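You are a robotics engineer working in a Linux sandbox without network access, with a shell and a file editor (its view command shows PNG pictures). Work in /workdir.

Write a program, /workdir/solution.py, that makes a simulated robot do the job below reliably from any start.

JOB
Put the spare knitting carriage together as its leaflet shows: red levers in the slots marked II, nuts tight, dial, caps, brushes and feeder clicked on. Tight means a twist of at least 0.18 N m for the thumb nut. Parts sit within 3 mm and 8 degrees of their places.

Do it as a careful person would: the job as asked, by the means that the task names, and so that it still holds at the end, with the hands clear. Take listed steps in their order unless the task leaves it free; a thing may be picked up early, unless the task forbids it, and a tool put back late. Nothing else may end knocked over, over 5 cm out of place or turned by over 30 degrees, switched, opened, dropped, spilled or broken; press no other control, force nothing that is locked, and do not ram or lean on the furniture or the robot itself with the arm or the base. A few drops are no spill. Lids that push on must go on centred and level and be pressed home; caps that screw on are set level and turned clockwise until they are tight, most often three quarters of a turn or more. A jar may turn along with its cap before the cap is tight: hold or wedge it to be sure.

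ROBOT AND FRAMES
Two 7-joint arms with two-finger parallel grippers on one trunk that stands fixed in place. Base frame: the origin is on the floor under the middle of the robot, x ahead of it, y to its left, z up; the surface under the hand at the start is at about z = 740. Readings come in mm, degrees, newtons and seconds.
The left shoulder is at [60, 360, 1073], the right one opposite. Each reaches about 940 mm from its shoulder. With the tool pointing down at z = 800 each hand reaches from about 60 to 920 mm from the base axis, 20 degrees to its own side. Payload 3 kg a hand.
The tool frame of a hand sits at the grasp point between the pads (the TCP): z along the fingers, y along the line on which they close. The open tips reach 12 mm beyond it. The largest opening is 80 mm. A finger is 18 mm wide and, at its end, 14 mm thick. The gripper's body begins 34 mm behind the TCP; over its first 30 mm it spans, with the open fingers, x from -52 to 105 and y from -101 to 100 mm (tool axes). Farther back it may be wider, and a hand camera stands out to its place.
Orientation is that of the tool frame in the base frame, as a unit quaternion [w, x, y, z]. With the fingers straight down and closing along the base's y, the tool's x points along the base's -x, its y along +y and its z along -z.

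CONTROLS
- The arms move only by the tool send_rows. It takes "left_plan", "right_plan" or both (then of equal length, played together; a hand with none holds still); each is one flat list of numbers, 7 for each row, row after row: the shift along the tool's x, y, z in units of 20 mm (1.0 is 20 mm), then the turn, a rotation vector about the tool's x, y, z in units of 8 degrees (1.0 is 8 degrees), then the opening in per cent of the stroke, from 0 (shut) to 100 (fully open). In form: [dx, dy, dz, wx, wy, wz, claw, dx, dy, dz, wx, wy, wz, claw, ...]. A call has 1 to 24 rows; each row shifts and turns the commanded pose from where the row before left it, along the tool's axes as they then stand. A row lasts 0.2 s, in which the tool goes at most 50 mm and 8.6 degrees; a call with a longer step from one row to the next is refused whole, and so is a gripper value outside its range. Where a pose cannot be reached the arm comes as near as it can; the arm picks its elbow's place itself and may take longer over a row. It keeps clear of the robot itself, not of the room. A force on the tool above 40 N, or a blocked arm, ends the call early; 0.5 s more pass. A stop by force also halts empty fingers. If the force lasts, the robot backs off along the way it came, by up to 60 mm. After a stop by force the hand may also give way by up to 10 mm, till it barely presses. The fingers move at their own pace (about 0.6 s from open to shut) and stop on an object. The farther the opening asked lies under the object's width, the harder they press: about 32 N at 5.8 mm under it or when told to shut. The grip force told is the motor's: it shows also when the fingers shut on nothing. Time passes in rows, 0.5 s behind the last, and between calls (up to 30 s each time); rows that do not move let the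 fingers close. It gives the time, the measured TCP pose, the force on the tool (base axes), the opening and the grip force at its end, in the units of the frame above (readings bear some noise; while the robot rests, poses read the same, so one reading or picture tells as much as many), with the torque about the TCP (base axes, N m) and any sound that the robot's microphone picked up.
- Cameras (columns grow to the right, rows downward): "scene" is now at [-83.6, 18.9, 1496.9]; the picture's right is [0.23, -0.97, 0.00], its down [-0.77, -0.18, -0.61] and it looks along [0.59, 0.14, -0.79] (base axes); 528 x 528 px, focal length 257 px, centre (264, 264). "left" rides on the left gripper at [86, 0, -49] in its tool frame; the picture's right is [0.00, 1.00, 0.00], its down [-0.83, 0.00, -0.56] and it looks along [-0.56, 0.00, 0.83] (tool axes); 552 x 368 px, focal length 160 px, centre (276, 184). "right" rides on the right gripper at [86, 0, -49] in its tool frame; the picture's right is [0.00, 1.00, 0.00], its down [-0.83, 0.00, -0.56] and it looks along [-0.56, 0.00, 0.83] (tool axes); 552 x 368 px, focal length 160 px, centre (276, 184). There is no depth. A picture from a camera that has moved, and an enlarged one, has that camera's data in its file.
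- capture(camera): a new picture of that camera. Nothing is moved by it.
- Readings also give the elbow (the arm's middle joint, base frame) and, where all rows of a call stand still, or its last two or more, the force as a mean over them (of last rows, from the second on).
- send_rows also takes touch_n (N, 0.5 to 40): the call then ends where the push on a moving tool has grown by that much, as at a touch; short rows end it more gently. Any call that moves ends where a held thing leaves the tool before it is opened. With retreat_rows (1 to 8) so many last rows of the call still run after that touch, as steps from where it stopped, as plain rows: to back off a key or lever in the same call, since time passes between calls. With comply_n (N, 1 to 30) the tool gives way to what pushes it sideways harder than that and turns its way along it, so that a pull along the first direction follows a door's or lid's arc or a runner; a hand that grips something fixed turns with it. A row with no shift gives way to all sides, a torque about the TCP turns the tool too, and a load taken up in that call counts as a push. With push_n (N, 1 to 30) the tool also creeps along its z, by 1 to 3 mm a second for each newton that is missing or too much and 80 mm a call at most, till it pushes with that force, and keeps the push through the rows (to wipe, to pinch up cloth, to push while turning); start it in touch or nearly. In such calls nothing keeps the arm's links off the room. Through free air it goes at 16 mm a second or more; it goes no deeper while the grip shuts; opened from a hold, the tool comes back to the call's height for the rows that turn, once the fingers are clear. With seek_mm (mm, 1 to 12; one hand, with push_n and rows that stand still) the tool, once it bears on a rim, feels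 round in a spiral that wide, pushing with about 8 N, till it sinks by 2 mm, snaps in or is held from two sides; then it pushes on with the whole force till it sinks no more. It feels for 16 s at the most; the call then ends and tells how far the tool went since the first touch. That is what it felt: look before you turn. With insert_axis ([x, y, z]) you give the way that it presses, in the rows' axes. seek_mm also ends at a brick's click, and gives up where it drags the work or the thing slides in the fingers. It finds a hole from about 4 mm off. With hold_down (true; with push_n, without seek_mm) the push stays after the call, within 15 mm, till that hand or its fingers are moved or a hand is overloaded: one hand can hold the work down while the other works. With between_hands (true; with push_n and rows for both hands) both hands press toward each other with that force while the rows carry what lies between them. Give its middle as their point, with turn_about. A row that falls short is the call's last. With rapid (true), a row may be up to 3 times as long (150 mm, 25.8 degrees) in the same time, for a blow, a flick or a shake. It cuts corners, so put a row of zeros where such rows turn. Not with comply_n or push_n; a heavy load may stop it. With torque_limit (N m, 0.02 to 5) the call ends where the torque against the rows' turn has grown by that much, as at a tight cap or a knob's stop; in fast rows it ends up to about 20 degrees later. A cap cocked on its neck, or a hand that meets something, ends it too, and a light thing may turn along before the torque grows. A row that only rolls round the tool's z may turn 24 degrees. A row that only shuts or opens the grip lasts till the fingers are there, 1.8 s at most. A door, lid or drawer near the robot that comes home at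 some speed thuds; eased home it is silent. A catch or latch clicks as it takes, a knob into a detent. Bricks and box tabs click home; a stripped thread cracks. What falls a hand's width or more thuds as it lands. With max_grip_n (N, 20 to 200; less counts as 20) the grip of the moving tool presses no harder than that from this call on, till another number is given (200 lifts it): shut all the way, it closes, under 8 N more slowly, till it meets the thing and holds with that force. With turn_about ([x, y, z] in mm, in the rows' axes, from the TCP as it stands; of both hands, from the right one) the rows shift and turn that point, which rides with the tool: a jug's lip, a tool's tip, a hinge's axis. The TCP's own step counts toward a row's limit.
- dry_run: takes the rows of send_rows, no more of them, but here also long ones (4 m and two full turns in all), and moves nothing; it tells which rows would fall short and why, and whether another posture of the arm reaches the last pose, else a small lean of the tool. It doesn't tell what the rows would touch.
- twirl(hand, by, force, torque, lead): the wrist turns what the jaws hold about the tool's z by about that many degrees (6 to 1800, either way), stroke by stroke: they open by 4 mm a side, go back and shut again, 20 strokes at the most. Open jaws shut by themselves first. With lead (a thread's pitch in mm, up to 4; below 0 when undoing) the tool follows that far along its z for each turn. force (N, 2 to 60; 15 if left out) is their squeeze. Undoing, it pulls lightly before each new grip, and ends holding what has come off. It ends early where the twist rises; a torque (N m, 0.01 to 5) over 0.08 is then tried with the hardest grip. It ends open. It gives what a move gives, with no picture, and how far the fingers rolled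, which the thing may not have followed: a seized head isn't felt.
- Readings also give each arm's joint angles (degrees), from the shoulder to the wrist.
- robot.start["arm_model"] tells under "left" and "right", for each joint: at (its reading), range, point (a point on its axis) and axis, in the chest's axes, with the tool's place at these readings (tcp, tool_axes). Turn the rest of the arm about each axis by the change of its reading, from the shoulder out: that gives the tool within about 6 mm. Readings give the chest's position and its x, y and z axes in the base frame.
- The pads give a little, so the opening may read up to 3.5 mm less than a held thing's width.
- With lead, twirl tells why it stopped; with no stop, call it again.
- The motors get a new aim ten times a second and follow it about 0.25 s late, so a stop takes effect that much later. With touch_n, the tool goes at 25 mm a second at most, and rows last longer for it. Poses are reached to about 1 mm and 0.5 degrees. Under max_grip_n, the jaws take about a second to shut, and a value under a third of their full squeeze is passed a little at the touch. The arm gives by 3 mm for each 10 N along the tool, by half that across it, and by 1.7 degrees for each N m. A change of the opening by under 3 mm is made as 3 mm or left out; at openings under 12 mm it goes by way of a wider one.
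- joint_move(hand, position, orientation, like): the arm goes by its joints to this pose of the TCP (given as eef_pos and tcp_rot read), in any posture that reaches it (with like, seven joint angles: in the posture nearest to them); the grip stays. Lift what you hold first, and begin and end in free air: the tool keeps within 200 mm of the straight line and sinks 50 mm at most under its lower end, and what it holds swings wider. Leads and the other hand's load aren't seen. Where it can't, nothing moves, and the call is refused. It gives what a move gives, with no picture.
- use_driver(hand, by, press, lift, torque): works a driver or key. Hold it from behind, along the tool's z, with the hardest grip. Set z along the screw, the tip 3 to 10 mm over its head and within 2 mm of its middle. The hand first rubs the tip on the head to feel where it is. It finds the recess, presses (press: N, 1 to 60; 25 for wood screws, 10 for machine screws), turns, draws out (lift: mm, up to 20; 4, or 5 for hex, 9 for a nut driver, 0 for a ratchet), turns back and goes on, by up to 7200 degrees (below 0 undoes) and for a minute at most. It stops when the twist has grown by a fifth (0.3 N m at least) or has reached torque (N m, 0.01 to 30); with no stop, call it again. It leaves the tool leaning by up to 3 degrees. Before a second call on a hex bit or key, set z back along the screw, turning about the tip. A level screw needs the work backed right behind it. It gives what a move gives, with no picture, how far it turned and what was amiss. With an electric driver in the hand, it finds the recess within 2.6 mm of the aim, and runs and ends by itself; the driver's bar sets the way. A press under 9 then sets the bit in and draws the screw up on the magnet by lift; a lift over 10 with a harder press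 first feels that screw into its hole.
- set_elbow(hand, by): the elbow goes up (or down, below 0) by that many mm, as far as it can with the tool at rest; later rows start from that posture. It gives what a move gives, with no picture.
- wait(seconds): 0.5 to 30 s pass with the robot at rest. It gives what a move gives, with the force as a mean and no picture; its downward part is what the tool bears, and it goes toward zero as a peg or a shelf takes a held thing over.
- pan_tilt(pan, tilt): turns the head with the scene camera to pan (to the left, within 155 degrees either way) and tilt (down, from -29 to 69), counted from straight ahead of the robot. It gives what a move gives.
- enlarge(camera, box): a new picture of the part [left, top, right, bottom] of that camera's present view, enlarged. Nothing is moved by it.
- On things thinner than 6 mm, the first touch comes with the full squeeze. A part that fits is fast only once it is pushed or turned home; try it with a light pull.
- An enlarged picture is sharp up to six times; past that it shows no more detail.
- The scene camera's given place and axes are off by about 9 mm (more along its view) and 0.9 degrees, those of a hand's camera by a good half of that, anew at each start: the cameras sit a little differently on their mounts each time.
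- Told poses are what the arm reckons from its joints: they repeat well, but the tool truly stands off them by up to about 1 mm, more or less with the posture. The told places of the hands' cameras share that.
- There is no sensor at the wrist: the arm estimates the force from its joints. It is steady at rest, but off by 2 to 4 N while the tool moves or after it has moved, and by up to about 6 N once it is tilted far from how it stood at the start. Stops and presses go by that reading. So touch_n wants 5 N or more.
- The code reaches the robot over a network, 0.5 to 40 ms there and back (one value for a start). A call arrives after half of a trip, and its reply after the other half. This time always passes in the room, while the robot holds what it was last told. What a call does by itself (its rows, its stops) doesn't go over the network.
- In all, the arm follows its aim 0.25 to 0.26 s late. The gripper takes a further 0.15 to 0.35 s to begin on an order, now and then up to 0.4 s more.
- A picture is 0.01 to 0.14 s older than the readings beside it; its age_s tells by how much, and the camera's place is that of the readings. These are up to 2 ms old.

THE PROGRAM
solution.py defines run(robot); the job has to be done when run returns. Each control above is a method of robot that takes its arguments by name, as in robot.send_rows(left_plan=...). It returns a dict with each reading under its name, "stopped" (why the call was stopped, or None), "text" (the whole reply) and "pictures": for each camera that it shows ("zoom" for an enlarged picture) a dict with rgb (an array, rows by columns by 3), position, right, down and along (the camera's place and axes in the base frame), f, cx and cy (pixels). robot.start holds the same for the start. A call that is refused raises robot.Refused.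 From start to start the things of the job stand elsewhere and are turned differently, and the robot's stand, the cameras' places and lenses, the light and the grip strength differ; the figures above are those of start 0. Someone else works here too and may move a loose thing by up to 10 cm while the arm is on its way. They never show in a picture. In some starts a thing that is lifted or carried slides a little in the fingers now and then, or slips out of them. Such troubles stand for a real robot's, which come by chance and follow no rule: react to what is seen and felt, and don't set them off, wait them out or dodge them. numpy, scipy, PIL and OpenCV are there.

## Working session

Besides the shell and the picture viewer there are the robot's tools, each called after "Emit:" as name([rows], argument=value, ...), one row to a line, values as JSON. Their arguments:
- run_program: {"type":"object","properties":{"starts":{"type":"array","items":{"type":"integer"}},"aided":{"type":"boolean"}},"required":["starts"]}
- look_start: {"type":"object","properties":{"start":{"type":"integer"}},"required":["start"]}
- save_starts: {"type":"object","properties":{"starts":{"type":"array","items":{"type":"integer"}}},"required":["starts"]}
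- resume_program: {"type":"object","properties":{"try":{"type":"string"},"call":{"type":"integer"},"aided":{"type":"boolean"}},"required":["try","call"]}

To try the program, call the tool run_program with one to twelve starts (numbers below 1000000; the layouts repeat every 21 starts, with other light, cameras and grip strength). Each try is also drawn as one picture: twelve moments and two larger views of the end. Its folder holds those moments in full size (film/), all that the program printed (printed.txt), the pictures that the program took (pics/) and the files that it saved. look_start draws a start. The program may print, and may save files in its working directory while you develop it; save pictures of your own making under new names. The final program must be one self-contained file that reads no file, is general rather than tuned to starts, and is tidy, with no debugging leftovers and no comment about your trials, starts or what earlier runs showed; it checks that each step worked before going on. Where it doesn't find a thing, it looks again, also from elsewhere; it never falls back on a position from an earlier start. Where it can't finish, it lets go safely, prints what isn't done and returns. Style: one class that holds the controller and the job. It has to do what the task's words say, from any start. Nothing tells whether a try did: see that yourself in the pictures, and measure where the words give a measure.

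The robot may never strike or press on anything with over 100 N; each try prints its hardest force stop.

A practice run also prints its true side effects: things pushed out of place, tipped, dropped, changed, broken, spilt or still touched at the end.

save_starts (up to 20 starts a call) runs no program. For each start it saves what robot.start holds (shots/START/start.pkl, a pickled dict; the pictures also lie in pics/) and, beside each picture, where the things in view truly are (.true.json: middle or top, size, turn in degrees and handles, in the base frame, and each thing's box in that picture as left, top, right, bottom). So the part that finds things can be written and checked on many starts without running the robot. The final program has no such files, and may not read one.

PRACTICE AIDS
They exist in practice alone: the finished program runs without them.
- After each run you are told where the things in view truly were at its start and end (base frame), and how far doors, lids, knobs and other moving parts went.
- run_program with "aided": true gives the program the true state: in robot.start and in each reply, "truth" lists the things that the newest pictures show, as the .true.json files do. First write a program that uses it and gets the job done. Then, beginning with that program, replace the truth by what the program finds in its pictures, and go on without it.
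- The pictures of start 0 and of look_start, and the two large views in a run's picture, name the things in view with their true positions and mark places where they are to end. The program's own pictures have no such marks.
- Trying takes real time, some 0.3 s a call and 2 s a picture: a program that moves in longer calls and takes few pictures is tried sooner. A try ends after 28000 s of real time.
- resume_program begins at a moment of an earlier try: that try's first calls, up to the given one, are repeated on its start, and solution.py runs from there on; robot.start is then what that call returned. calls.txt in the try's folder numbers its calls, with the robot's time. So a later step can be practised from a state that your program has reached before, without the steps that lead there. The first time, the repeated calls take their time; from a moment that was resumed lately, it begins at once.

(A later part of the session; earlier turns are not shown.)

```bash
cd /workdir && cat src/b_vision.py src/z_dev.py dev/build.py dev/t_state.py dev/lib.py
```

```text
# ---------------------------------------------------------------- pictures

# Brightness and two colour differences, in which shadows change little.
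TONE = np.array([[0.333, 0.333, 0.333], [1.2, -1.2, 0.0], [0.6, 0.6, -1.2]], np.float32)
DIRECTIONS = 12
# Colours against the wood's: red over green, green over blue, and a quarter of the brightness (all logarithmic).
COLOURS = [('wood', (-0.02, -0.03, 0.03)), ('wood', (0.04, 0.03, -0.2)), ('pale', (-0.22, -0.28, 0.1)),
           ('pale', (-0.22, -0.28, -0.04)), ('pale or black', (-0.2, -0.28, -0.18)), ('black', (-0.1, -0.18, -0.33)),
           ('red', (0.68, -0.13, -0.15)), ('orange', (0.36, 0.42, -0.08)), ('yellow', (-0.03, 0.68, -0.03)),
           ('teal', (-0.88, -0.39, -0.1)), ('blue', (-0.54, -0.78, -0.08)), ('green', (-0.7, 0.2, -0.12))]
TINTS = np.float32([tint for _, tint in COLOURS])


def make_view(picture, hand, wood=None):
    """A hand camera's picture with its lens and told pose; screens are solids (camera frame) that block its view."""
    told = pose(picture['position'])
    told[:3, :3] = Rotation.from_matrix(np.column_stack([picture[k] for k in ('right', 'down', 'along')])).as_matrix()
    return dict(rgb=cv2.GaussianBlur(np.asarray(picture['rgb'], np.float32), (0, 0), 0.8), f=picture['f'],
                centre=np.array([picture['cx'], picture['cy']], float), told=told, turn=np.eye(4), hand=hand,
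                wood=wood, screens=[])


def project(view, points):
    """Pixels of points that are given in the camera's frame."""
    return points[..., :2] / np.maximum(points[..., 2:], 1.0) * view['f'] + view['centre']


def pixels_at(image, uv):
    uv = (uv - 0.5).astype(np.float32)
    return cv2.remap(image, uv[..., 0], uv[..., 1], cv2.INTER_LINEAR, borderMode=cv2.BORDER_REPLICATE)


def in_picture(view, uv, border=3):
    height, width = view['rgb'].shape[:2]
    return (uv > border).all(-1) & (uv < [width - border, height - border]).all(-1)


def edge_samples(view, shape, T, count):
    """About count points on the edges that a shape at T (camera frame) shows, with their image normals."""
    eye = inv(T)[:3, 3]
    edges, fraction, contour = visible_edges(shape, eye, count)
    along = shape['b'][edges] - shape['a'][edges]
    points = shape['a'][edges] + fraction[:, None] * along
    seen = apply(T, points)
    uv = project(view, seen)
    tangent = unit(project(view, apply(T, points + 0.05 * unit(along))) - uv)
    normal = np.stack([tangent[:, 1], -tangent[:, 0]], 1)
    outward = project(view, apply(T, points + 0.05 * (shape['n1'][edges] + shape['n2'][edges]))) - uv
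    normal *= np.where((outward * normal).sum(1) < 0, -1, 1)[:, None]
    samples = dict(points=points, uv=uv, normal=normal, contour=contour, polarity=shape['polarity'][edges] * contour,
                   shown=(seen[:, 2] > 15) & in_picture(view, uv), scale=view['f'] / np.maximum(seen[:, 2], 15))
    free = ~hidden(seen, np.zeros(3), view['screens'], 0.6)
    return {key: value[free] for key, value in samples.items()}


def match_edges(view, shape, T, reach, count):
    """The shape's edge points, each with the picture's edge that lies within reach (mm) along its normal."""
    samples = edge_samples(view, shape, T, count)
    match = {key: value[samples['shown']] for key, value in samples.items()}
    if len(match['uv']) == 0:
        return dict(match, found=match['uv'], strength=match['scale'])
    uv, normal = match['uv'], match['normal']
    reach = max(2.0, reach * np.median(match['scale']))
    step = 0.5 if reach <= 6 else 1.0
    offsets = step * np.arange(-np.ceil(reach / step) - 2, np.ceil(reach / step) + 3)
    line = uv[:, None] + offsets[None, :, None] * normal[:, None]
    tangent = np.stack([-normal[:, 1], normal[:, 0]], 1)[:, None]
    profile = sum(pixels_at(view['rgb'], line + k * tangent) for k in (-2, -1, 0, 1, 2)) / 5
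    profile = (profile / (profile.mean(1, keepdims=True) + 40)) @ TONE.T
    slope = (profile[:, 2:] - profile[:, :-2]) / (2 * step)
    strength = np.linalg.norm(slope, axis=2)
    strength[match['polarity'][:, None] * slope[..., 0] < 0] = 0
    middle, offsets = strength[:, 1:-1], offsets[2:-2]
    peak = (middle >= strength[:, :-2]) & (middle > strength[:, 2:])
    k = (peak * np.sqrt(middle) * np.exp(-0.75 * (offsets / reach) ** 2)).argmax(1)
    rows = np.arange(len(uv))
    before, best, after = strength[rows, k], strength[rows, k + 1], strength[rows, k + 2]
    shift = np.clip(0.5 * (before - after) / np.minimum(before - 2 * best + after, -1e-9), -1, 1)
    return dict(match, found=uv + (offsets[k] + step * shift)[:, None] * normal, strength=best * peak[rows, k])


def fit_edges(views, shape, poses_of, sigma, reaches, count=250, first=None):
    """Moves a shape's edges onto those of the pictures.

    poses_of(x) gives the shape's pose in each camera's frame, and x is expected within sigma of zero. The first
    edges may be sought from other poses. Returns x and, for each picture, the share of the edge points that it
    confirms.
    """
    sigma = np.append(sigma, 0.08)      # the last unknown is how much all contours seem grown
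    x = np.zeros(len(sigma))

    def misses(x):
        return np.concatenate([((m['found'] - project(v, apply(T, m['points']))) * m['normal']).sum(1) / m['scale']
                               - x[-1] * m['contour'] for v, T, m in zip(views, poses_of(x[:-1]), matches)])

    for reach in reaches:
        matches = [match_edges(v, shape, T, reach, count) for v, T in zip(views, first or poses_of(x[:-1]))]
        strength = np.concatenate([m['strength'] for m in matches])
        noise = np.hypot(0.12, 0.4 / np.concatenate([m['scale'] for m in matches]))
        crowd = np.concatenate([np.full(len(m['scale']), max(len(m['scale']), 100)) for m in matches])
        trust = np.clip(strength / 0.04, 0, 1) * (strength > 0.008) * 30 / crowd / noise ** 2
        miss = misses(x)
        slope = np.stack([(miss - misses(x + 0.01 * e)) / 0.01 for e in np.eye(len(x))], 1)
        step = np.zeros(len(x))
        for widen in (100 if first else 3, 2, 1.5, 1, 1, 1, 1):
            weight = trust / (1 + ((miss - slope @ step) / (widen * np.maximum(noise, reach / 5))) ** 2)
            step = np.linalg.solve(slope.T @ (weight[:, None] * slope) + np.diag(sigma ** -2),
                                   slope.T @ (weight * miss) - x / sigma ** 2)
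        x, first = x + step, None
    confirmed = (abs(miss - slope @ step) < 2.2 * noise) & (strength > 0.012)
    ends = np.cumsum([len(m['scale']) for m in matches])[:-1]
    return x[:-1], [part.sum() / max(len(part), 30) for part in np.split(confirmed, ends)]


def edge_maps(view, spread):
    """For each direction, how clearly (0 to 255) the picture has such an edge within spread pixels."""
    key = ('edges', spread)
    if key not in view:
        tone = np.log(view['rgb'] + 40) @ TONE.T
        gx, gy = (cv2.Sobel(tone, cv2.CV_32F, *order, scale=0.125) for order in ((1, 0), (0, 1)))
        straight, oblique = (gx * gx - gy * gy).sum(2), 2 * (gx * gy).sum(2)
        strength = np.clip(np.hypot(straight, oblique) ** 0.5 / 0.03 - 0.25, 0, 1)
        angle = 0.5 * np.arctan2(oblique, straight)
        disc = cv2.getStructuringElement(cv2.MORPH_ELLIPSE, (2 * spread + 1, 2 * spread + 1))
        maps = (np.uint8(255.5 * strength * np.cos(angle - k * np.pi / DIRECTIONS) ** 20) for k in range(DIRECTIONS))
        view[key] = np.stack([cv2.blur(cv2.dilate(m, disc), (spread + 1 | 1,) * 2) for m in maps])
    return view[key]


def colour_mask(view, colour):
    """Which pixels have this colour (255) and which not (0), judged against the table's wood as that camera sees it."""
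    if 'colours' not in view:
        log = np.log(view['rgb'] + 8) - view['wood']
        tint = np.stack([log[..., 0] - log[..., 1], log[..., 1] - log[..., 2], 0.25 * log.mean(2)], -1)
        view['colours'] = np.uint8([np.argmin(((row[:, None] - TINTS) ** 2).sum(2), 1) for row in tint])
    if colour not in view:
        view[colour] = np.uint8([255 * (colour in name) for name, _ in COLOURS])[view['colours']]
    return view[colour]


def wood_of(pictures):
    """The table's colour (logarithmic) in pictures that show mostly table."""
    log = np.log(np.concatenate([np.reshape(p, (-1, 3))[::7] for p in pictures]) + 8.0)
    return np.median(log[(log[:, 0] - log[:, 2] > 0.42) & (log[:, 0] - log[:, 1] < 0.6)], 0).astype(np.float32)


def score_shifts(view, camera, shape, T, shifts, step, mask):
    """How well the picture shows a shape at T, moved by each of the shifts (step mm apart).

    Edges count, and so does a contour with the mask's colour inside and not outside.
    """
    local = inv(camera) @ T
    samples = edge_samples(view, shape, local, 80)
    scale = view['f'] / np.linalg.norm(local[:3, 3])
    maps = edge_maps(view, int(np.clip(round(0.5 * step * scale - 0.7), 0, 12)))
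    normal, contour = samples['normal'], samples['contour']
    direction = np.round(np.arctan2(normal[:, 1], normal[:, 0]) * DIRECTIONS / np.pi).astype(int) % DIRECTIONS
    seen, moves = apply(local, samples['points']), shifts @ camera[:3, :3]
    across = normal * (0.5 * step * scale + 1.5)

    def look_up(image, uv, *layer):
        inside = in_picture(view, uv)
        u, v = np.moveaxis((uv * inside[..., None]).astype(int), -1, 0)
        return np.where(inside, image[(*layer, v, u)], 64).mean(1) / 255

    def tint(moves, chosen, side):
        return look_up(mask, project(view, seen[chosen] + moves[:, None]) + side * across[chosen])

    def score(moves):
        edges = look_up(maps, project(view, seen + moves[:, None]), direction)
        return edges if mask is None else 0.6 * edges + 0.4 * (tint(moves, contour, -1) - tint(moves, contour, 1))

    contour, scores, likely = np.flatnonzero(contour), np.zeros(len(shifts)), np.arange(len(shifts))
    if len(contour) < 8:
        return scores
    if mask is not None and len(shifts) > 30:
        likely = likely[tint(moves, contour[::max(1, len(contour) // 10)], -1) > 0.26]
    for k in range(0, len(likely), 500):
        scores[likely[k:k + 500]] = score(moves[likely[k:k + 500]])
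    return scores


def lattice(xs, ys, zs):
    return np.stack(np.meshgrid(xs, ys, zs), -1).reshape(-1, 3).astype(float)


def grid_within(radius, step):
    """Level shifts on a grid, up to a radius."""
    line = step * np.arange(-(radius // step), radius // step + 1)
    shifts = lattice(line, line, [0])
    return shifts[np.linalg.norm(shifts, axis=1) <= radius]


def search_shape(view, camera, shape, colour, places, step, attitudes, most=1):
    """The likeliest poses of a shape, as (score, pose), among the places (step mm apart) and attitudes."""
    mask = colour_mask(view, colour) if colour else None
    size = np.ptp(shape['a'], axis=0).max()
    seen = apply(inv(camera), places + (0, 0, apply(attitudes[0], shape['a'])[:, 2].mean()))
    uv = project(view, seen)
    keep = in_picture(view, uv) & (seen[:, 2] > 15)
    if colour and keep.any():
        window = int(size * view['f'] / np.median(seen[keep, 2])) | 1
        keep[keep] = cv2.blur(mask, (window, window))[tuple(uv[keep].astype(int).T[::-1])] > 12
    places = places[keep]
    scores, chosen = np.zeros(len(places)), np.zeros(len(places), int)
    cells = np.floor(places[:, :2] / (0.3 * (camera[2, 3] - places[:, 2:]))) @ (1, 1000)
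    for cell in np.unique(cells):
        group = np.flatnonzero(cells == cell)
        middle = places[group].mean(0)
        table = np.array([score_shifts(view, camera, shape, pose(middle) @ attitude, places[group] - middle, step, mask)
                          for attitude in attitudes])
        scores[group], chosen[group] = table.max(0), table.argmax(0)
    best = []
    while len(best) < most and len(scores) and scores.max() > 0.2:
        k = scores.argmax()
        best.append((scores[k], pose(places[k]) @ attitudes[chosen[k]]))
        scores[np.linalg.norm(places - places[k], axis=1) < 0.4 * size] = 0
    return best


def seen_from_above(views, area, height):
    """Pictures taken from one place, joined into that of a camera looking straight down with a pixel to the mm."""
    told = views[0]['told']
    above = np.array([[0, 1, 0], [1, 0, 0], [0, 0, -1.0]])
    turn = np.eye(4)
    turn[:3, :3] = told[:3, :3].T @ above
    (x0, x1), (y0, y1) = area
    f, centre = told[2, 3] - height, (told[1, 3] - y0, told[0, 3] - x0)
    u, v = np.meshgrid(np.arange(y1 - y0) + 0.5 - centre[0], np.arange(x1 - x0) + 0.5 - centre[1])
    rays = apply(turn, np.stack([u, v, np.full(u.shape, f)], -1))
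    rgb = np.zeros(u.shape + (3,), np.float32) + np.exp(views[0]['wood']) - 8
    for view in sorted(views, key=lambda view: view['f']):
        uv = project(view, rays)
        inside = in_picture(view, uv, 1)
        rgb[inside] = pixels_at(view['rgb'], uv)[inside]
    return dict(views[0], rgb=rgb, f=f, centre=np.array(centre), turn=turn, screens=[])


# ================================================================ development only
import pickle, time, traceback
_STATE = dict(n=0, k=0, t=0.0, log=[], save=True)


def note(*items):
    def text(v):
        if isinstance(v, (float, np.floating)):
            return f'{v:.2f}'
        if isinstance(v, (np.ndarray, list, tuple)):
            return '[' + ' '.join(text(u) for u in v) + ']'
        return str(v)
    line = ' '.join([f"{_STATE['n']:3d} {_STATE['t']:4.0f}s"] + [text(v) for v in items])
    if _STATE['save']:
        with open('notes.txt', 'a') as f:
            f.write(line + '\n')
    if not _STATE['save'] or str(items[0]).split()[0] in ('DROPPED', 'TROUBLE', 'ALL', 'EXCEPTION', 'REFUSED'):
        print(line[:60] + line[60:][-200:], flush=True)


def sounds(reply):
    return ' | '.join(l for l in reply['text'].split('\n') if not l.startswith(('t:', 'left_', 'right_', 'chest', 'head', 'stopped', 'left joints', 'right joints')))[:300]


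def brief(reply):
    text = reply['stopped'] or ''
    return ('touch' if 'as much as was asked' in text else text[text.find(':') + 1:][:70]) + ' ' + sounds(reply)


class Recorder:
    def __init__(self, robot):
        self._robot, self.start, self.Refused = robot, robot.start, robot.Refused
        self._file = open('log.pkl', 'wb') if _STATE['save'] else None
        self._dump(('start', {}, robot.start))

    def _dump(self, item):
        if self._file:
            name, args, reply = item
            if isinstance(reply, dict):
                reply = dict(reply, pictures={c: dict(p, rgb=cv2.imencode('.png', np.asarray(p['rgb'], np.uint8))[1]) for c, p in reply.get('pictures', {}).items()})
            pickle.dump((name, args, reply), self._file)
            self._file.flush()

    def __getattr__(self, name):
        def call(**args):
            _STATE['n'] += 1
            try:
                reply = getattr(self._robot, name)(**args)
            except self.Refused as e:
                self._dump((name, args, str(e)))
                note('REFUSED', name, e)
                raise
            _STATE['t'] = reply.get('t', _STATE['t'])
            self._dump((name, args, reply))
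            return reply
        return call


_fit_edges, _make_view = fit_edges, make_view


def make_view(*args, **kw):
    return dict(_make_view(*args, **kw), n=_STATE['n'])


def fit_edges(views, shape, poses_of, sigma, reaches, count=250, first=None):
    x, shares = _fit_edges(views, shape, poses_of, sigma, reaches, count, first)
    for view, T, share in zip(views, poses_of(x), shares):
        if 'overlay' not in view:
            view['overlay'] = np.clip(view['rgb'], 0, 255).astype(np.uint8)[..., ::-1].copy()
        im = view['overlay'] if view['rgb'].shape[0] > 400 else view['overlay'].copy()
        m = match_edges(view, shape, T, 0.6, count)
        for uv, found, s, scale in zip(m['uv'], m['found'], m['strength'], m['scale']):
            good = s > 0.012 and np.linalg.norm(uv - found) / scale < 2.2 * np.hypot(0.12, 0.4 / scale)
            cv2.circle(im, tuple(((uv - 0.5) * 8).astype(int).tolist()), 7, (0, 255, 0) if good else (255, 0, 255), -1, cv2.LINE_AA, 3)
        cv2.imwrite(f"{_STATE.get('dir', '.')}/f{view['n']:03d}.jpg", im, [cv2.IMWRITE_JPEG_QUALITY, 88])
    return x, shares


def inject(job, hand, path, load):
    pass


def checkpoint(job):
    if time.time() - _STATE.setdefault('began', time.time()) > _STATE.get('limit', 3600):
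        raise SystemExit('dev time limit')
    if _STATE['save'] and _STATE.get('saved') != _STATE['n']:
        _STATE['saved'] = _STATE['n']
        state = {k: v for k, v in vars(job).items() if k not in ('robot', 'survey', 'mark_the_rear')}
        state['now'] = {k: v for k, v in job.now.items() if k not in ('pictures', 'arm_model')}
        state['lens'] = {h: dict(v, rgb=np.zeros(v['rgb'].shape[:2] + (0,))) for h, v in job.lens.items()}
        pickle.dump(state, open(f"state{_STATE['n']:03d}.pkl", 'wb'))


RESUME = None


def run(robot):
    t0 = time.time()
    if RESUME:
        job = Job.__new__(Job)
        vars(job).update(pickle.loads(bytes.fromhex(RESUME[1])), robot=Recorder(robot))
        _STATE['n'] = RESUME[0]
    else:
        job = Job(Recorder(robot))
    try:
        if RESUME:
            job.survey = job.mark_the_rear = lambda: None
        job.run()
    except (Exception, SystemExit):
        note('EXCEPTION', traceback.format_exc()[-700:])
    note('END real', time.time() - t0, 'cpu', time.process_time())
    return job
import glob, sys, re
final = len(sys.argv) > 1 and sys.argv[1] == 'final'
src = ''.join(open(f).read() for f in sorted(glob.glob('/workdir/src/[a-y]_*.py')))
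if final:
    src = ''.join(l for l in src.splitlines(True) if not l.rstrip().endswith('#DEV'))
    src = re.sub(r'\n\n\n(?=[ ])', '\n\n', src)
else:
    src += open('/workdir/src/z_dev.py').read()
    for extra in sys.argv[2:]:
        if extra.endswith('.pkl'): src += f"\nRESUME = ({int(re.findall(r'state(\d+)', extra)[0])}, '{open(extra, 'rb').read().hex()}')\n"
        else: src += '\n\n' + open(extra).read()
compile(src, 'solution.py', 'exec')
open('/workdir/solution.py', 'w').write(src)
print(len(src.splitlines()), 'lines')
"""python3 dev/t_state.py RUN:N ...: what the planner would do in a saved state."""
import sys, pickle, glob, time; sys.path.insert(0,'/workdir/dev')
from replay import *
G=load(); globals().update(G)
for a in sys.argv[1:]:
    r,n=a.split(':')
    j=Job.__new__(Job); vars(j).update(pickle.load(open(f'/workdir/runs/{r}/state{int(n):03d}.pkl','rb')))
    def show(plan, step=None):
        t=plan['thing']; print('  ', t['kind'], 'tilt', round(tilt_of(t['pose'])), apply(inv(j.base), middle_of(t)).round(), plan['hand'], 'cost', round(plan['cost']), end=' ')
        if 'push' in plan: print('PUSH', unit((plan['push'][1]-plan['push'][0])[:3,3]), 'up', t['pose'][:3,2])
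        else: print('fetch' if plan['fetching'] else 'fit', np.round(plan['angles']), 'to', plan['goal'][:3,3].round(), 'yaw change', round(wrap(yaw_of(plan['goal']@plan['hold'])-yaw_of(plan['start']@plan['hold']))))
    j.carry_out=show
    words, method, subject = next(j.tasks()); print(a, words); t0=time.time()
    try: method(subject)
    except (Trouble, AttributeError) as e: print('  ', repr(e))
    print('   time', round(time.time()-t0,1))
import sys, json, glob, time, types, pickle
import numpy as np, cv2
np.set_printoptions(precision=2, suppress=True, linewidth=170)
_src=''.join(open(_f).read() for _f in sorted(glob.glob('/workdir/src/[a-y]_*.py'))); open('/tmp/all.py','w').write(_src)
exec(compile(_src,'/tmp/all.py','exec'))
def note(*a): print(*a)
def pic(fn):
    j=json.load(open(fn+'.json')); j['rgb']=cv2.imread(fn+'.png')[...,::-1].copy(); return j
def truth(n):
    out=[]
    for f in glob.glob(f'/workdir/shots/{n}/pics/*.true.json'):
        for t in json.load(open(f))['things']:
            if not any(o['name']==t['name'] and np.linalg.norm(np.subtract(o['centre'],t['centre']))<3 for o in out): out.append(t)
    return out
def draw(im,view,shape,T,col=None,count=200,z=1):
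    s=edge_samples(view,shape,T,count)
    for (u,v),sh in zip(s['uv'],s['shown']):
        if sh: cv2.circle(im,(int((u*z-.5)*8),int((v*z-.5)*8)),5,col or (0,255,0),-1,cv2.LINE_AA,3)
    return im
def img(view,z=1): return cv2.resize(np.clip(view['rgb'],0,255).astype(np.uint8),None,fx=z,fy=z)
def label(im,t,p=(3,12),col=(255,0,255)): cv2.putText(im,t,(int(p[0]),int(p[1])),0,.42,col,1,cv2.LINE_AA); return im
def sheet(ims,cols,fn='/tmp/m.png',scale=1):
    h=max(i.shape[0] for i in ims); w=max(i.shape[1] for i in ims); M=np.zeros((h*((len(ims)+cols-1)//cols),w*cols,3),np.uint8)
    for k,i in enumerate(ims): M[k//cols*h:k//cols*h+i.shape[0],k%cols*w:k%cols*w+i.shape[1]]=i
    if scale!=1: M=cv2.resize(M,None,fx=scale,fy=scale,interpolation=cv2.INTER_AREA)
    cv2.imwrite(fn,M[...,::-1])
```

```bash
cd /workdir && grep -E "MOVE|INJECT|TROUBLE|LOCATED|PUSH|LOST|bad grasp|MAKE ROOM|stock|base " runs/030_start49/notes.txt | cut -c1-260 | head -40; cat runs/030_start49/printed.txt | tail -8; ls runs/030_start49 | head -60; cat dev/far.py
```

```text
 10    4s base scores [0.84 0.61]
 15   29s base view left 0.94 [1.97 -0.13 0.21]
 18   33s base view left 0.95 [-2.39 0.60 -0.92]
 21   36s base view left 0.93 [-2.57 0.81 0.23]
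 24   40s base view left 0.94 [-3.24 5.86 -0.05]
 27   44s base view left 0.96 [0.63 8.53 0.26]
 33   56s base view right 0.93 [-0.36 2.88 -6.82]
 36   60s base view right 0.94 [-0.01 3.50 -7.13]
 39   63s base view right 0.94 [-3.24 1.11 -6.45]
 42   67s base view right 0.94 [-2.04 -0.16 -7.66]
 45   70s base view right 0.93 [1.09 -2.19 -7.33]
 45   70s base [639.39 150.03 761.92] 0.02 leaflet [135.22 44.56 -22.00] 0.74
 45   70s stock 20 ring(604,-243) cap(449,113) dial(700,-350) nut(612,-159) cap(385,-226) stitch cam(883,-92) raising cam(483,220) stitch cam(403,-130) nut(401,-40) tripper(742,-264) hold lever(500,5) hold lever(379,57) slip lever(735,-65) sinker plate(383,463
 45   70s MOVE 0 stitch cam fit left cost 0.93 [0 0 0] from [402.90 -129.79 739.93] to [633.38 186.03 761.92] tilts 0.01 0.01
 67  138s MOVE 1 stitch cam fetch right cost 38.36 [-28 -7 0] from [882.58 -92.04 739.92] to [695.00 -155.00 739.92] tilts 0.00 0.00
 88  179s LOCATED stitch cam 1.05 tilt 0.51 yaw -39.22 [948.35 -147.47 747.42]
 88  179s MAKE ROOM for stitch cam by slip lever 29.83 
104  219s LOCATED stitch cam 1.05 tilt 0.50 yaw -38.99 [948.70 -147.34 747.42]
104  219s MOVE 1 slip lever fetch right cost 24.48 [-28 0 0] from [892.54 -192.23 739.93] to [695.00 -180.00 739.92] tilts 0.03 0.00
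118  253s TROUBLE fit a stitch cam - the fingers cannot get at the stitch cam
134  286s LOCATED stitch cam 1.05 tilt 0.14 yaw -38.98 [948.44 -147.31 747.42]
134  286s TROUBLE fit a stitch cam - the fingers cannot get at the stitch cam
150  328s LOCATED stitch cam 1.05 tilt 0.52 yaw -39.11 [948.33 -147.35 747.42]
150  328s TROUBLE fit a stitch cam - the fingers cannot get at the stitch cam
166  370s LOCATED stitch cam 1.05 tilt 0.42 yaw -39.08 [948.27 -147.38 747.42]
166  370s TROUBLE fit a stitch cam - the fingers cannot get at the stitch cam
182  412s LOCATED stitch cam 1.04 tilt 0.81 yaw -39.25 [948.83 -147.24 747.42]
182  412s TROUBLE fit a stitch cam - the fingers cannot get at the stitch cam
198  455s LOCATED stitch cam 1.06 tilt 0.12 yaw -38.85 [948.47 -147.37 747.42]
198  455s TROUBLE fit a stitch cam - the fingers cannot get at the stitch cam
214  499s LOCATED stitch cam 1.04 tilt 0.41 yaw -39.00 [948.48 -147.42 747.42]
214  499s TROUBLE fit a stitch cam - the fingers cannot get at the stitch cam
230  542s LOCATED stitch cam 1.05 tilt 0.10 yaw -38.94 [948.46 -147.35 747.42]
230  542s TROUBLE fit a stitch cam - the fingers cannot get at the stitch cam
246  587s LOCATED stitch cam 1.05 tilt 0.41 yaw -38.89 [948.59 -147.31 747.42]
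246  587s TROUBLE fit a stitch cam - the fingers cannot get at the stitch cam
262  629s LOCATED stitch cam 1.05 tilt 0.27 yaw -38.98 [948.51 -147.23 747.42]
262  629s TROUBLE fit a stitch cam - the fingers cannot get at the stitch cam
278  668s LOCATED stitch cam 1.05 tilt 0.36 yaw -38.95 [948.56 -147.27 747.42]
278  668s TROUBLE fit a stitch cam - the fingers cannot get at the stitch cam
310  750s TROUBLE fit a stitch cam - the fingers cannot get at the stitch cam
326  793s TROUBLE fit a stitch cam - the fingers cannot get at the stitch cam
342  834s TROUBLE fit a stitch cam - the fingers cannot get at the stitch cam
358  875s TROUBLE fit a stitch cam - the fingers cannot get at the stitch cam
374  915s TROUBLE fit a stitch cam - the fingers cannot get at the stitch cam
390  955s TROUBLE fit a stitch cam - the fingers cannot get at the stitch cam
Giving up: there seems to be no way to find the stitch cam.
Not done: find the stitch cam, fit a stitch cam, fit a raising cam, fit a hold lever, fit a hold lever, fit a slip lever, fit a slip lever, fit a cover, fit a tripper, fit a ring, fit a dial, fit a handle, fit a cap, fit a cap, fit a sinker plate, fit a nut, run a nut down, fit a nut, run a nut down, tighten a nut, tighten a nut, fit a feeder, fit a brush, fit a brush.
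calls.txt
f003.jpg
f007.jpg
f015.jpg
f018.jpg
f021.jpg
f024.jpg
f027.jpg
f033.jpg
f036.jpg
f039.jpg
f042.jpg
f045.jpg
f051.jpg
f056.jpg
f060.jpg
f061.jpg
f067.jpg
f076.jpg
f077.jpg
f078.jpg
f079.jpg
f082.jpg
f083.jpg
f087.jpg
f088.jpg
f092.jpg
f093.jpg
f094.jpg
f095.jpg
f098.jpg
f099.jpg
f103.jpg
f104.jpg
f107.jpg
f122.jpg
f123.jpg
f124.jpg
f125.jpg
f128.jpg
f129.jpg
f133.jpg
f134.jpg
f138.jpg
f139.jpg
f140.jpg
f141.jpg
f144.jpg
f145.jpg
f149.jpg
f150.jpg
f154.jpg
f155.jpg
f156.jpg
f157.jpg
f160.jpg
f161.jpg
f165.jpg
f166.jpg
f170.jpg
from col1 import *
for n in range(20):
    out=[]
    for t in truth(n):
        c=np.array(t['centre']); s=np.array([60,360 if c[1]>0 else -360]); d=c[:2]-s; r=np.linalg.norm(d); az=np.degrees(np.arctan2(d[1],d[0]))
        if r>785: out.append(f"{t['name'].split()[-2][:4]}{t['name'].split()[-1][:4]}({c[0]:.0f},{c[1]:.0f}) r{r:.0f} rel{(t['yaw']-az+90)%180-90:.0f}")
    print(n,'; '.join(out))
```

```bash
cd /workdir/dev && python3 far.py 2>&1 | cut -c1-260; cd ..; for r in runs/02[1-9]_* runs/030_*; do [ -f $r/notes.txt ] && grep -E "MOVE|DROPPED|LOCATED|TROUBLE|INJECT|sight|put down|PUSH" $r/notes.txt | awk -v r=$r '{ if ($3=="LOCATED" && (prev ~ / MOVE / || (prev ~ / sight / && pp ~ / MOVE /))) print r, (prev ~ / MOVE /? prev : pp), "=>", $0; pp=prev; prev=$0 }' ; done | sed -E 's/cost.*from/from/; s/to \[[^]]*\]//; s/tilts [0-9. ]*//' | cut -c1-200
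```

```text
0 
1 slipleve(879,-38) r880 rel-31; carrhand(864,553) r827 rel3
2 holdleve(813,-10) r830 rel61; holdleve(886,-181) r845 rel-3; slipleve(847,-404) r788 rel-35; carrhand(930,427) r873 rel-48
3 holdleve(821,-165) r786 rel-72; carrhand(854,479) r803 rel-17; numbdial(906,-192) r863 rel69
4 holdleve(856,-244) r804 rel27; carrhand(877,497) r828 rel63; numbdial(887,-117) r862 rel-27
5 holdleve(842,-152) r809 rel3
6 carrhand(841,644) r831 rel-85
7 stitcam(881,-91) r864 rel37; slipleve(891,-191) r848 rel38; carrhand(863,521) r819 rel71
8 carrhand(863,492) r814 rel81
9 slipleve(860,-58) r855 rel74; carrhand(889,590) r860 rel48
10 holdleve(922,-377) r862 rel6; slipleve(912,-181) r871 rel78
11 
12 dialring(905,-152) r870 rel35; carrhand(856,479) r805 rel-5
13 raiscam(767,6) r791 rel-78; holdleve(825,-13) r840 rel-64; dialring(830,-195) r787 rel67; carrhand(873,592) r845 rel75; numbdial(859,-118) r835 rel85
14 carrhand(893,518) r848 rel9
15 holdleve(854,-315) r795 rel-73; numbdial(919,-194) r875 rel-6
16 holdleve(871,7) r884 rel-30; carrhand(872,593) r845 rel18; handcap(800,-32) r809 rel25; thumnut(864,-133) r835 rel-61
17 carrhand(863,625) r846 rel7; handcap(880,-139) r849 rel43; handcap(856,-64) r849 rel55
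18 stitcam(870,-116) r846 rel-80; stitcam(844,-190) r802 rel85; carrhand(889,500) r841 rel11
19 holdleve(830,-100) r813 rel37; carrhand(926,454) r871 rel-17; thumnut(901,-190) r858 rel-63
runs/023_start2 562 1012s MOVE 14 sinker plate fit left from [424.35 335.07 739.41]  => 578 1041s LOCATED sinker plate 0.81 tilt 7.11 yaw 116.79 [424.25 323.93 753.68]
runs/023_start3 207  343s MOVE 8 tripper fit right from [726.61 -225.29 740.42]  => 228  378s LOCATED tripper 0.98 tilt 0.03 yaw -175.84 [712.25 -159.92 749.47]
runs/023_start3 317  521s MOVE 11 handle fit left from [695.00 520.00 740.47]  => 333  544s LOCATED handle 0.85 tilt 0.13 yaw 65.81 [693.28 520.39 766.67]
runs/026_start0 405  661s MOVE 14 sinker plate fit left from [368.31 452.03 740.22]  => 439  721s LOCATED sinker plate 0.87 tilt 0.19 yaw -0.13 [557.16 150.17 768.91]
runs/026_start10 197  332s MOVE 7 cover fit left from [700.12 339.60 740.79]  => 216  367s LOCATED cover 0.90 tilt 0.25 yaw 163.71 [692.03 419.62 759.50]
runs/026_start14 429  728s MOVE 16 nut fit left from [635.43 -48.91 739.92]  => 449  765s LOCATED nut 0.97 tilt 0.36 yaw 54.22 [565.51 -112.02 749.90]
runs/026_start19 337  598s MOVE 8 tripper fetch right from [631.04 -248.50 740.32]  => 358  634s LOCATED tripper 0.99 tilt 0.34 yaw -119.08 [601.35 -324.26 749.46]
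runs/027_start17 181  381s MOVE 7 cover fit left from [644.94 540.58 740.02]  => 217  462s LOCATED cover 0.81 tilt 0.18 yaw 0.26 [660.74 251.09 781.39]
runs/027_start9  98  238s MOVE 2 raising cam fit left from [624.65 5.67 740.21]  => 115  274s LOCATED raising cam 1.05 tilt 0.51 yaw -65.21 [659.23 51.22 747.71]
runs/028_start23 798 1432s MOVE 13 cap fetch left from [725.60 167.87 794.17]  => 817 1464s LOCATED cap 0.52 tilt 84.23 yaw 173.47 [695.56 203.86 764.18]
runs/028_start27  98  186s MOVE 1 stitch cam fetch left from [632.31 285.85 761.40]  => 117  226s LOCATED stitch cam 0.95 tilt 0.36 yaw 166.48 [567.43 170.83 761.67]
runs/028_start28 1846 3689s MOVE 15 nut fit left from [401.60 -41.68 740.75]  => 1910 3849s LOCATED nut 0.86 tilt 90.84 yaw -124.08 [327.70 51.39 753.83]
runs/028_start30 546 1192s MOVE 4 hold lever fetch left from [629.09 338.61 762.63]  => 565 1242s LOCATED hold lever 0.93 tilt 88.61 yaw 144.98 [595.27 443.21 746.33]
runs/028_start30 824 1773s MOVE 4 hold lever fit left from [595.00 445.00 740.39]  => 843 1806s LOCATED hold lever 0.93 tilt 92.71 yaw -137.93 [552.78 475.88 762.08]
runs/029_start23 766 1470s MOVE 7 cover fit left from [692.75 243.29 763.30]  => 798 1523s LOCATED cover 0.80 tilt 0.29 yaw -0.14 [712.27 100.68 781.28]
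runs/029_start39 229  429s MOVE 2 raising cam fit left from [570.00 -55.00 739.82]  => 250  471s LOCATED raising cam 1.05 tilt 0.15 yaw 75.04 [599.73 -130.82 747.32]
runs/029_start5 111  203s MOVE 1 stitch cam fit left from [470.00 45.00 740.12]  => 132  240s LOCATED stitch cam 1.00 tilt 4.27 yaw 159.44 [407.19 97.02 748.72]
runs/030_start47 333  550s MOVE 14 sinker plate fit left from [337.02 281.78 745.79]  => 374  640s LOCATED sinker plate 0.93 tilt 0.72 yaw -0.15 [556.99 149.58 769.71]
runs/030_start47 439  792s MOVE 16 nut fit right from [695.00 -105.00 740.38]  => 487  875s LOCATED nut 0.87 tilt 0.21 yaw 26.07 [568.22 192.42 780.71]
runs/030_start49  67  138s MOVE 1 stitch cam fetch right from [882.58 -92.04 739.92]  =>  88  179s LOCATED stitch cam 1.05 tilt 0.51 yaw -39.22 [948.35 -147.47 747.42]
runs/030_start53 439  757s MOVE 16 nut fetch right from [857.43 -147.82 740.47]  => 460  800s LOCATED nut 0.95 tilt 0.40 yaw -9.49 [800.32 -159.66 750.47]
runs/030_start54 233  383s MOVE 9 ring fetch right from [905.36 -151.16 740.62]  => 249  410s LOCATED ring 1.00 tilt 0.71 yaw -42.23 [866.16 -237.96 744.59]
```

```bash
cd /workdir && for s in 47 52 53 54 55 56 60; do echo "== $s"; grep -nE "TROUBLE|DROPPED|bad grasp|REFUSED|MAKE ROOM|PUSH|LOST" runs/030_start$s/notes.txt | cut -c1-220; done
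```

```text
== 47
220:702 1219s TROUBLE fit a feeder - the feeder did not go into its place
== 52
88:230  401s bad grasp None [0.79 1.12 1.91]
89:233  406s TROUBLE fit a cover - the fingers did not close well on the cover
== 53
75:194  328s TROUBLE fit a slip lever - the slip lever sits badly in the fingers
179:470  820s DROPPED the nut slipped out of the fingers [653.40 6.70 810.50]
256:801 1339s TROUBLE fit a brush - the brush did not go into its place
== 54
== 55
136:354  596s DROPPED the cap slipped out of the fingers [678.90 96.60 805.90]
== 56
204:644 1079s TROUBLE fit a brush - it is not clear how the brush sits in the fingers
== 60
```

```bash
cd /workdir && sed -n 203,232p runs/030_start47/notes.txt | cut -c1-230; echo; sed -n 84,102p runs/030_start52/notes.txt | cut -c1-230; echo; sed -n 68,86p runs/030_start53/notes.txt | cut -c1-230; echo; sed -n 238,268p runs/030_start53/notes.txt | cut -c1-230; echo; sed -n 198,216p runs/030_start56/notes.txt | cut -c1-230
```

```text
670 1171s sight score 0.72 share 1.00 moved [1.65 0.41 -0.26] tilt 0.00
674 1178s closed 19.20 of 20 at [0.21 -0.66 -0.61] F [-0.10 -1.50 -1.90] 28.80
675 1178s held [1.00 0.99] vs plan [-0.78 0.37 -0.06] [0.20 0.33 -0.26]
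679 1185s slide 0.14 [-0.10 0.01 0.07] [0.01 0.05 -0.03] scores 1.66 [1.61 1.61 1.60 1.60 0.66 0.70 0.73] width 19.20
680 1185s carriage [0.98 -0.24 0.20] -0.17 share 0.28
681 1185s pin [-0.43 -1.52 -0.00] share 0.33
683 1189s down [0.07 0.11 8.08] F [0.50 -1.60 -1.30] w 19.20 touch 
687 1192s slide 0.14 [-0.09 0.00 0.06] [-0.02 0.10 -0.05] scores 1.66 [1.59 1.61 1.59 1.60 0.71 0.73 0.73] width 19.20
688 1192s carriage [0.67 -0.27 0.11] 0.05 share 0.28
689 1192s pin [-0.51 -1.61 -0.00] share 0.47
691 1197s down [-0.13 0.11 8.18] F [0.00 -0.80 -0.80] w 19.20 touch 
692 1203s down [-3.83 0.01 0.28] F [1.00 -0.60 0.90] w 19.20  it sank and bears again, or is held from two sides; the commanded pos the right tool went since the first touch: [-4.1, -0.3, -7.7]
696 1206s slide 0.30 [-0.15 -0.02 -0.04] [-0.54 -0.43 -0.02] scores 1.66 [1.63 1.62 1.63 1.63 0.68 0.68 0.72] width 19.20
697 1206s carriage [1.06 -0.32 0.03] -0.30 share 0.25
698 1206s pin [-0.72 -1.48 -0.00] share 0.33
700 1211s down [0.47 0.31 7.78] F [0.60 -1.80 -0.40] w 19.20 touch 
701 1217s down [-3.93 -0.69 0.38] F [1.30 -2.20 1.80] w 19.00  it sank and bears again, or is held from two sides; the commanded pos the right tool went since the first touch: [-4.3, -0.9, -7.7]
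702 1219s TROUBLE fit a feeder - the feeder did not go into its place
705 1225s put down [0.53 0.63 -0.91] [0.60 -1.20 -0.70] 19.00  
708 1230s MOVE 17 feeder fit left cost 0.19 [0 0 0] from [445.00 145.00 740.38] to [544.46 148.97 764.39] tilts 0.00 0.03
713 1239s sight score 0.68 share 1.00 moved [-2.49 5.57 0.06] tilt 0.02
717 1246s closed 19.00 of 20 at [-0.62 0.33 0.26] F [1.00 1.10 2.50] 28.90
718 1246s held [1.00 1.00] vs plan [-0.59 0.23 0.09] [-0.23 0.44 0.01]
721 1248s slide 0.06 [-0.03 0.03 0.01] [-0.09 0.00 0.03] scores 1.72 [1.69 1.69 1.69 1.69 0.71 0.61 0.67] width 19.00
722 1248s carriage [-1.95 -0.46 -0.27] 0.23 share 0.72
723 1248s pin [-0.21 0.42 -0.00] share 0.78
725 1253s down [-0.27 -0.25 7.22] F [2.50 0.60 1.40] w 19.00 touch 
729 1256s slide 0.10 [-0.01 0.04 -0.01] [-0.11 0.25 0.05] scores 1.72 [1.68 1.68 1.68 1.69 0.50 0.61 0.55] width 19.00
730 1256s carriage [-0.33 -0.15 -0.05] 0.30 share 0.75
731 1256s pin [-0.00 0.54 -0.00] share 0.73

221  386s seated [0.51 0.68] -0.59 share 0.93 score 0.91
221  386s MOVE 7 cover fit left cost 2.76 [0 0 0] from [700.78 340.29 740.44] to [640.06 50.70 762.28] tilts 0.02 0.01
226  394s sight score 0.67 share 0.76 moved [-1.31 -0.51 0.23] tilt 0.03
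230  401s closed 0.00 of 48 at [0.79 1.12 1.91] F [1.30 -0.40 2.50] 26.10
230  401s bad grasp None [0.79 1.12 1.91]
233  406s TROUBLE fit a cover - the fingers did not close well on the cover
242  408s leads cover [[0.82 0.49 711.51 358.76 759.93] [0.20 13.57 686.47 294.15 749.91] [0.14 13.60 735.23 423.88 749.65] [0.06 164.94 596.90 394.92 745.11] [0.06 5.66 701.15 211.57 754.77] [0.02 6.06 624.09 213.65 757.78]]
245  430s leads cover [[0.85 0.29 711.20 358.87 760.02]]
249  438s leads cover [[0.86 0.31 711.09 358.95 760.00]]
249  438s LOCATED cover 0.86 tilt 0.31 yaw 159.50 [711.17 359.00 759.28]
249  438s MOVE 7 cover fit left cost 7.13 [0 0 0] from [733.65 350.60 740.28] to [640.06 50.70 762.28] tilts 0.00 0.01
252  448s sight score 0.80 share 0.82 moved [-0.20 -0.03 0.43] tilt 0.03
256  455s closed 47.70 of 48 at [-0.30 0.66 -0.10] F [-0.70 -0.50 -2.10] 33.60
257  455s held [0.82 0.78] vs plan [-0.03 -0.07 -0.29] [0.32 -0.09 0.01]
261  464s slide 0.24 [-0.16 0.01 0.06] [0.01 0.08 -0.04] scores 1.47 [1.12 1.14 1.13 1.03 0.71 0.70 0.97] width 47.70
262  464s carriage [-0.45 -0.53 -0.12] 0.29 share 0.98
264  471s down [0.12 0.80 0.82] F [-0.30 0.30 5.60] w 47.70  
268  476s seated [0.96 0.82] 0.00 share 0.71 score 0.65
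268  476s MOVE 8 tripper fit left cost 2.81 [0 0 0] from [342.65 -130.57 740.28] to [709.28 51.06 786.29] tilts 0.00 0.01

180  308s seated [0.62 -0.50] 0.02 share 0.79 score 0.93
180  308s MOVE 6 slip lever fit right cost 10.16 [0 0 0] from [686.01 -174.76 740.47] to [748.69 60.65 762.47] tilts 0.01 0.03
185  316s sight score 0.93 share 0.98 moved [0.69 0.07 -0.32] tilt 0.05
189  323s closed 11.40 of 12 at [0.47 0.21 0.16] F [0.40 -1.10 0.90] 28.80
190  323s held [0.99 0.98] vs plan [-0.46 -0.80 1.17] [-0.74 -1.05 -0.44]
193  328s slide 0.34 [0.15 0.12 0.05] [0.26 -0.47 0.29] scores 1.90 [1.88 1.87 1.85 1.88 1.49 1.41 1.29] width 11.40
194  328s carriage [-1.22 -0.06 -1.20] 0.14 share 0.80
194  328s TROUBLE fit a slip lever - the slip lever sits badly in the fingers
197  337s put down [0.62 0.08 -1.14] [1.60 0.70 2.60] 11.40  
200  341s MOVE 6 slip lever fit left cost 3.92 [0 0 0] from [495.00 -5.00 740.47] to [747.48 60.59 762.47] tilts 0.00 0.03
205  351s sight score 0.89 share 0.97 moved [-0.10 0.58 -0.17] tilt 0.04
209  358s closed 11.40 of 12 at [0.14 0.01 -0.09] F [-0.10 -0.20 1.00] 29.30
210  358s held [0.99 0.99] vs plan [-0.10 -0.15 -0.06] [-1.31 -1.02 -0.78]
213  363s slide 0.26 [-0.04 0.04 0.08] [0.17 0.05 0.20] scores 1.87 [1.87 1.91 1.87 1.88 1.52 1.49 1.48] width 11.40
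214  363s carriage [0.57 -0.01 0.17] -0.11 share 0.79
216  367s down [0.51 -0.24 -0.11] F [0.10 1.70 2.60] w 11.40  
220  372s seated [0.35 -0.20] -0.30 share 0.67 score 0.94
220  372s MOVE 7 cover fit left cost 2.05 [0 0 0] from [640.12 462.27 740.49] to [687.90 148.48 762.47] tilts 0.02 0.03
223  376s sight score 0.77 share 0.73 moved [1.66 -1.59 0.55] tilt 0.03

766 1284s MOVE 19 brush fit right cost 22.79 [-16 0 0] from [894.31 -248.45 740.34] to [594.14 67.74 764.51] tilts 0.01 0.03
769 1289s sight score 0.82 share 0.95 moved [0.44 -0.06 -0.51] tilt 0.01
773 1296s closed 15.00 of 16 at [0.35 0.24 0.45] F [0.40 0.50 1.00] 28.90
774 1296s held [0.95 0.91] vs plan [-0.28 -0.50 1.12] [0.20 -0.68 -1.08]
778 1303s slide 0.27 [-0.19 0.08 0.15] [0.12 0.13 -0.07] scores 1.78 [1.45 1.42 1.26 1.27 1.22 1.22 1.12] width 15.00
779 1303s carriage [-1.12 0.70 -0.79] 0.06 share 0.74
780 1303s pin [-0.14 -1.22 -0.01] share 0.85
782 1307s down [0.02 0.24 7.46] F [0.30 -0.10 -0.30] w 15.00 touch 
786 1310s slide 1.09 [-0.14 0.10 -0.02] [-0.24 -2.37 0.09] scores 1.78 [1.50 1.49 1.48 1.50 1.18 1.13 1.16] width 15.00
787 1310s carriage [-0.07 -0.14 -0.72] -0.06 share 0.71
788 1310s pin [-0.13 -1.14 -0.00] share 0.88
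790 1315s down [0.28 0.92 6.46] F [0.30 0.40 0.70] w 15.00 touch 
791 1322s down [1.78 3.02 0.16] F [0.30 -0.60 1.50] w 14.70  it sank and bears again, or is held from two sides; the commanded pos the right tool went since the first touch: [0.8, 0.4, 0.2]
795 1325s slide 0.44 [-0.20 0.07 -0.23] [-0.24 0.19 0.24] scores 1.78 [1.45 1.23 1.49 1.45 1.23 1.23 1.15] width 14.70
796 1325s carriage [0.62 0.03 -0.73] -0.02 share 0.69
797 1325s pin [-0.15 -1.28 -0.01] share 0.85
799 1330s down [0.48 1.30 6.16] F [1.80 0.30 0.90] w 14.70 touch 
800 1337s down [1.28 3.40 0.06] F [-0.40 -1.10 1.40] w 14.70  it sank and bears again, or is held from two sides; the commanded pos the right tool went since the first touch: [0.7, 1.0, 0.4]
801 1339s TROUBLE fit a brush - the brush did not go into its place
804 1346s put down [-0.54 0.44 -0.80] [0.60 0.20 0.80] 14.70  
807 1350s MOVE 19 brush fit left cost 0.03 [0 0 0] from [495.00 95.00 740.47] to [593.57 68.34 764.51] tilts 0.00 0.03
812 1360s sight score 0.82 share 0.97 moved [-1.53 -0.18 -0.29] tilt 0.01
816 1367s closed 15.20 of 16 at [1.13 0.58 -0.08] F [-1.10 -0.70 0.20] 28.80
817 1367s held [0.95 0.93] vs plan [-0.07 0.06 -0.70] [0.25 -0.90 1.11]
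820 1370s slide 0.28 [-0.09 -0.02 0.17] [-0.19 0.32 0.17] scores 1.67 [1.64 1.61 1.61 1.62 1.02 0.98 0.98] width 15.20
821 1370s carriage [0.14 0.12 -0.48] -0.45 share 0.75
822 1370s pin [-0.16 0.66 -0.00] share 0.92
824 1375s down [0.39 0.16 1.39] F [0.10 -1.70 8.20] w 15.20  
825 1377s down [0.89 -0.24 -0.31] F [-1.30 -0.80 0.00] w 15.20 touch heard: snap
829 1382s seated [0.15 -0.08] -0.05 share 0.93 score 0.75
831 1386s END real 1511.92 cpu 195.20

631 1055s seated [0.34 -0.01] -0.01 share 0.99 score 0.60
631 1055s MOVE 18 brush fit left cost 0.17 [0 0 0] from [591.86 5.74 740.20] to [542.41 281.10 764.41] tilts 0.01 0.03
636 1067s sight score 0.81 share 0.96 moved [1.01 -0.36 -0.02] tilt 0.01
640 1074s closed 14.80 of 16 at [0.63 0.72 0.22] F [-1.00 -0.50 0.20] 44.20
641 1074s held [0.95 0.93] vs plan [-0.10 -0.04 -0.24] [-0.20 -0.59 0.77]
644 1079s slide 1.55 [-0.97 0.05 0.08] [-0.26 4.52 0.02] scores 1.71 [1.21 1.22 1.26 1.19 0.91 0.87 0.70] width 14.80
644 1079s TROUBLE fit a brush - it is not clear how the brush sits in the fingers
647 1086s put down [0.09 0.49 0.12] [-2.10 0.00 1.10] 14.80 touch 
650 1090s MOVE 18 brush fit left cost 0.62 [0 0 0] from [445.00 195.00 740.42] to [542.41 281.10 764.41] tilts 0.00 0.03
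653 1094s sight score 0.78 share 0.96 moved [-0.09 0.84 -0.16] tilt 0.01
657 1100s closed 15.00 of 16 at [0.30 0.06 0.04] F [-1.40 -0.30 1.10] 44.30
658 1100s held [0.96 0.95] vs plan [0.11 0.00 -0.14] [-0.06 -0.56 -1.23]
661 1104s slide 0.36 [-0.15 0.01 0.11] [-0.16 -0.33 -0.29] scores 1.73 [1.36 1.17 1.37 1.36 0.90 0.79 0.82] width 15.00
662 1104s carriage [1.90 -0.67 0.09] -0.06 share 0.72
663 1104s pin [-0.45 0.40 -0.00] share 0.91
665 1108s down [0.06 0.20 7.63] F [0.10 -0.50 0.90] w 15.00 touch 
669 1111s slide 0.26 [-0.09 -0.01 0.08] [-0.09 -0.16 -0.38] scores 1.73 [1.37 1.36 1.35 1.37 0.84 0.81 0.82] width 15.00
670 1111s carriage [0.03 0.05 -0.12] 0.05 share 0.65
671 1111s pin [-0.52 0.38 -0.00] share 0.94
```

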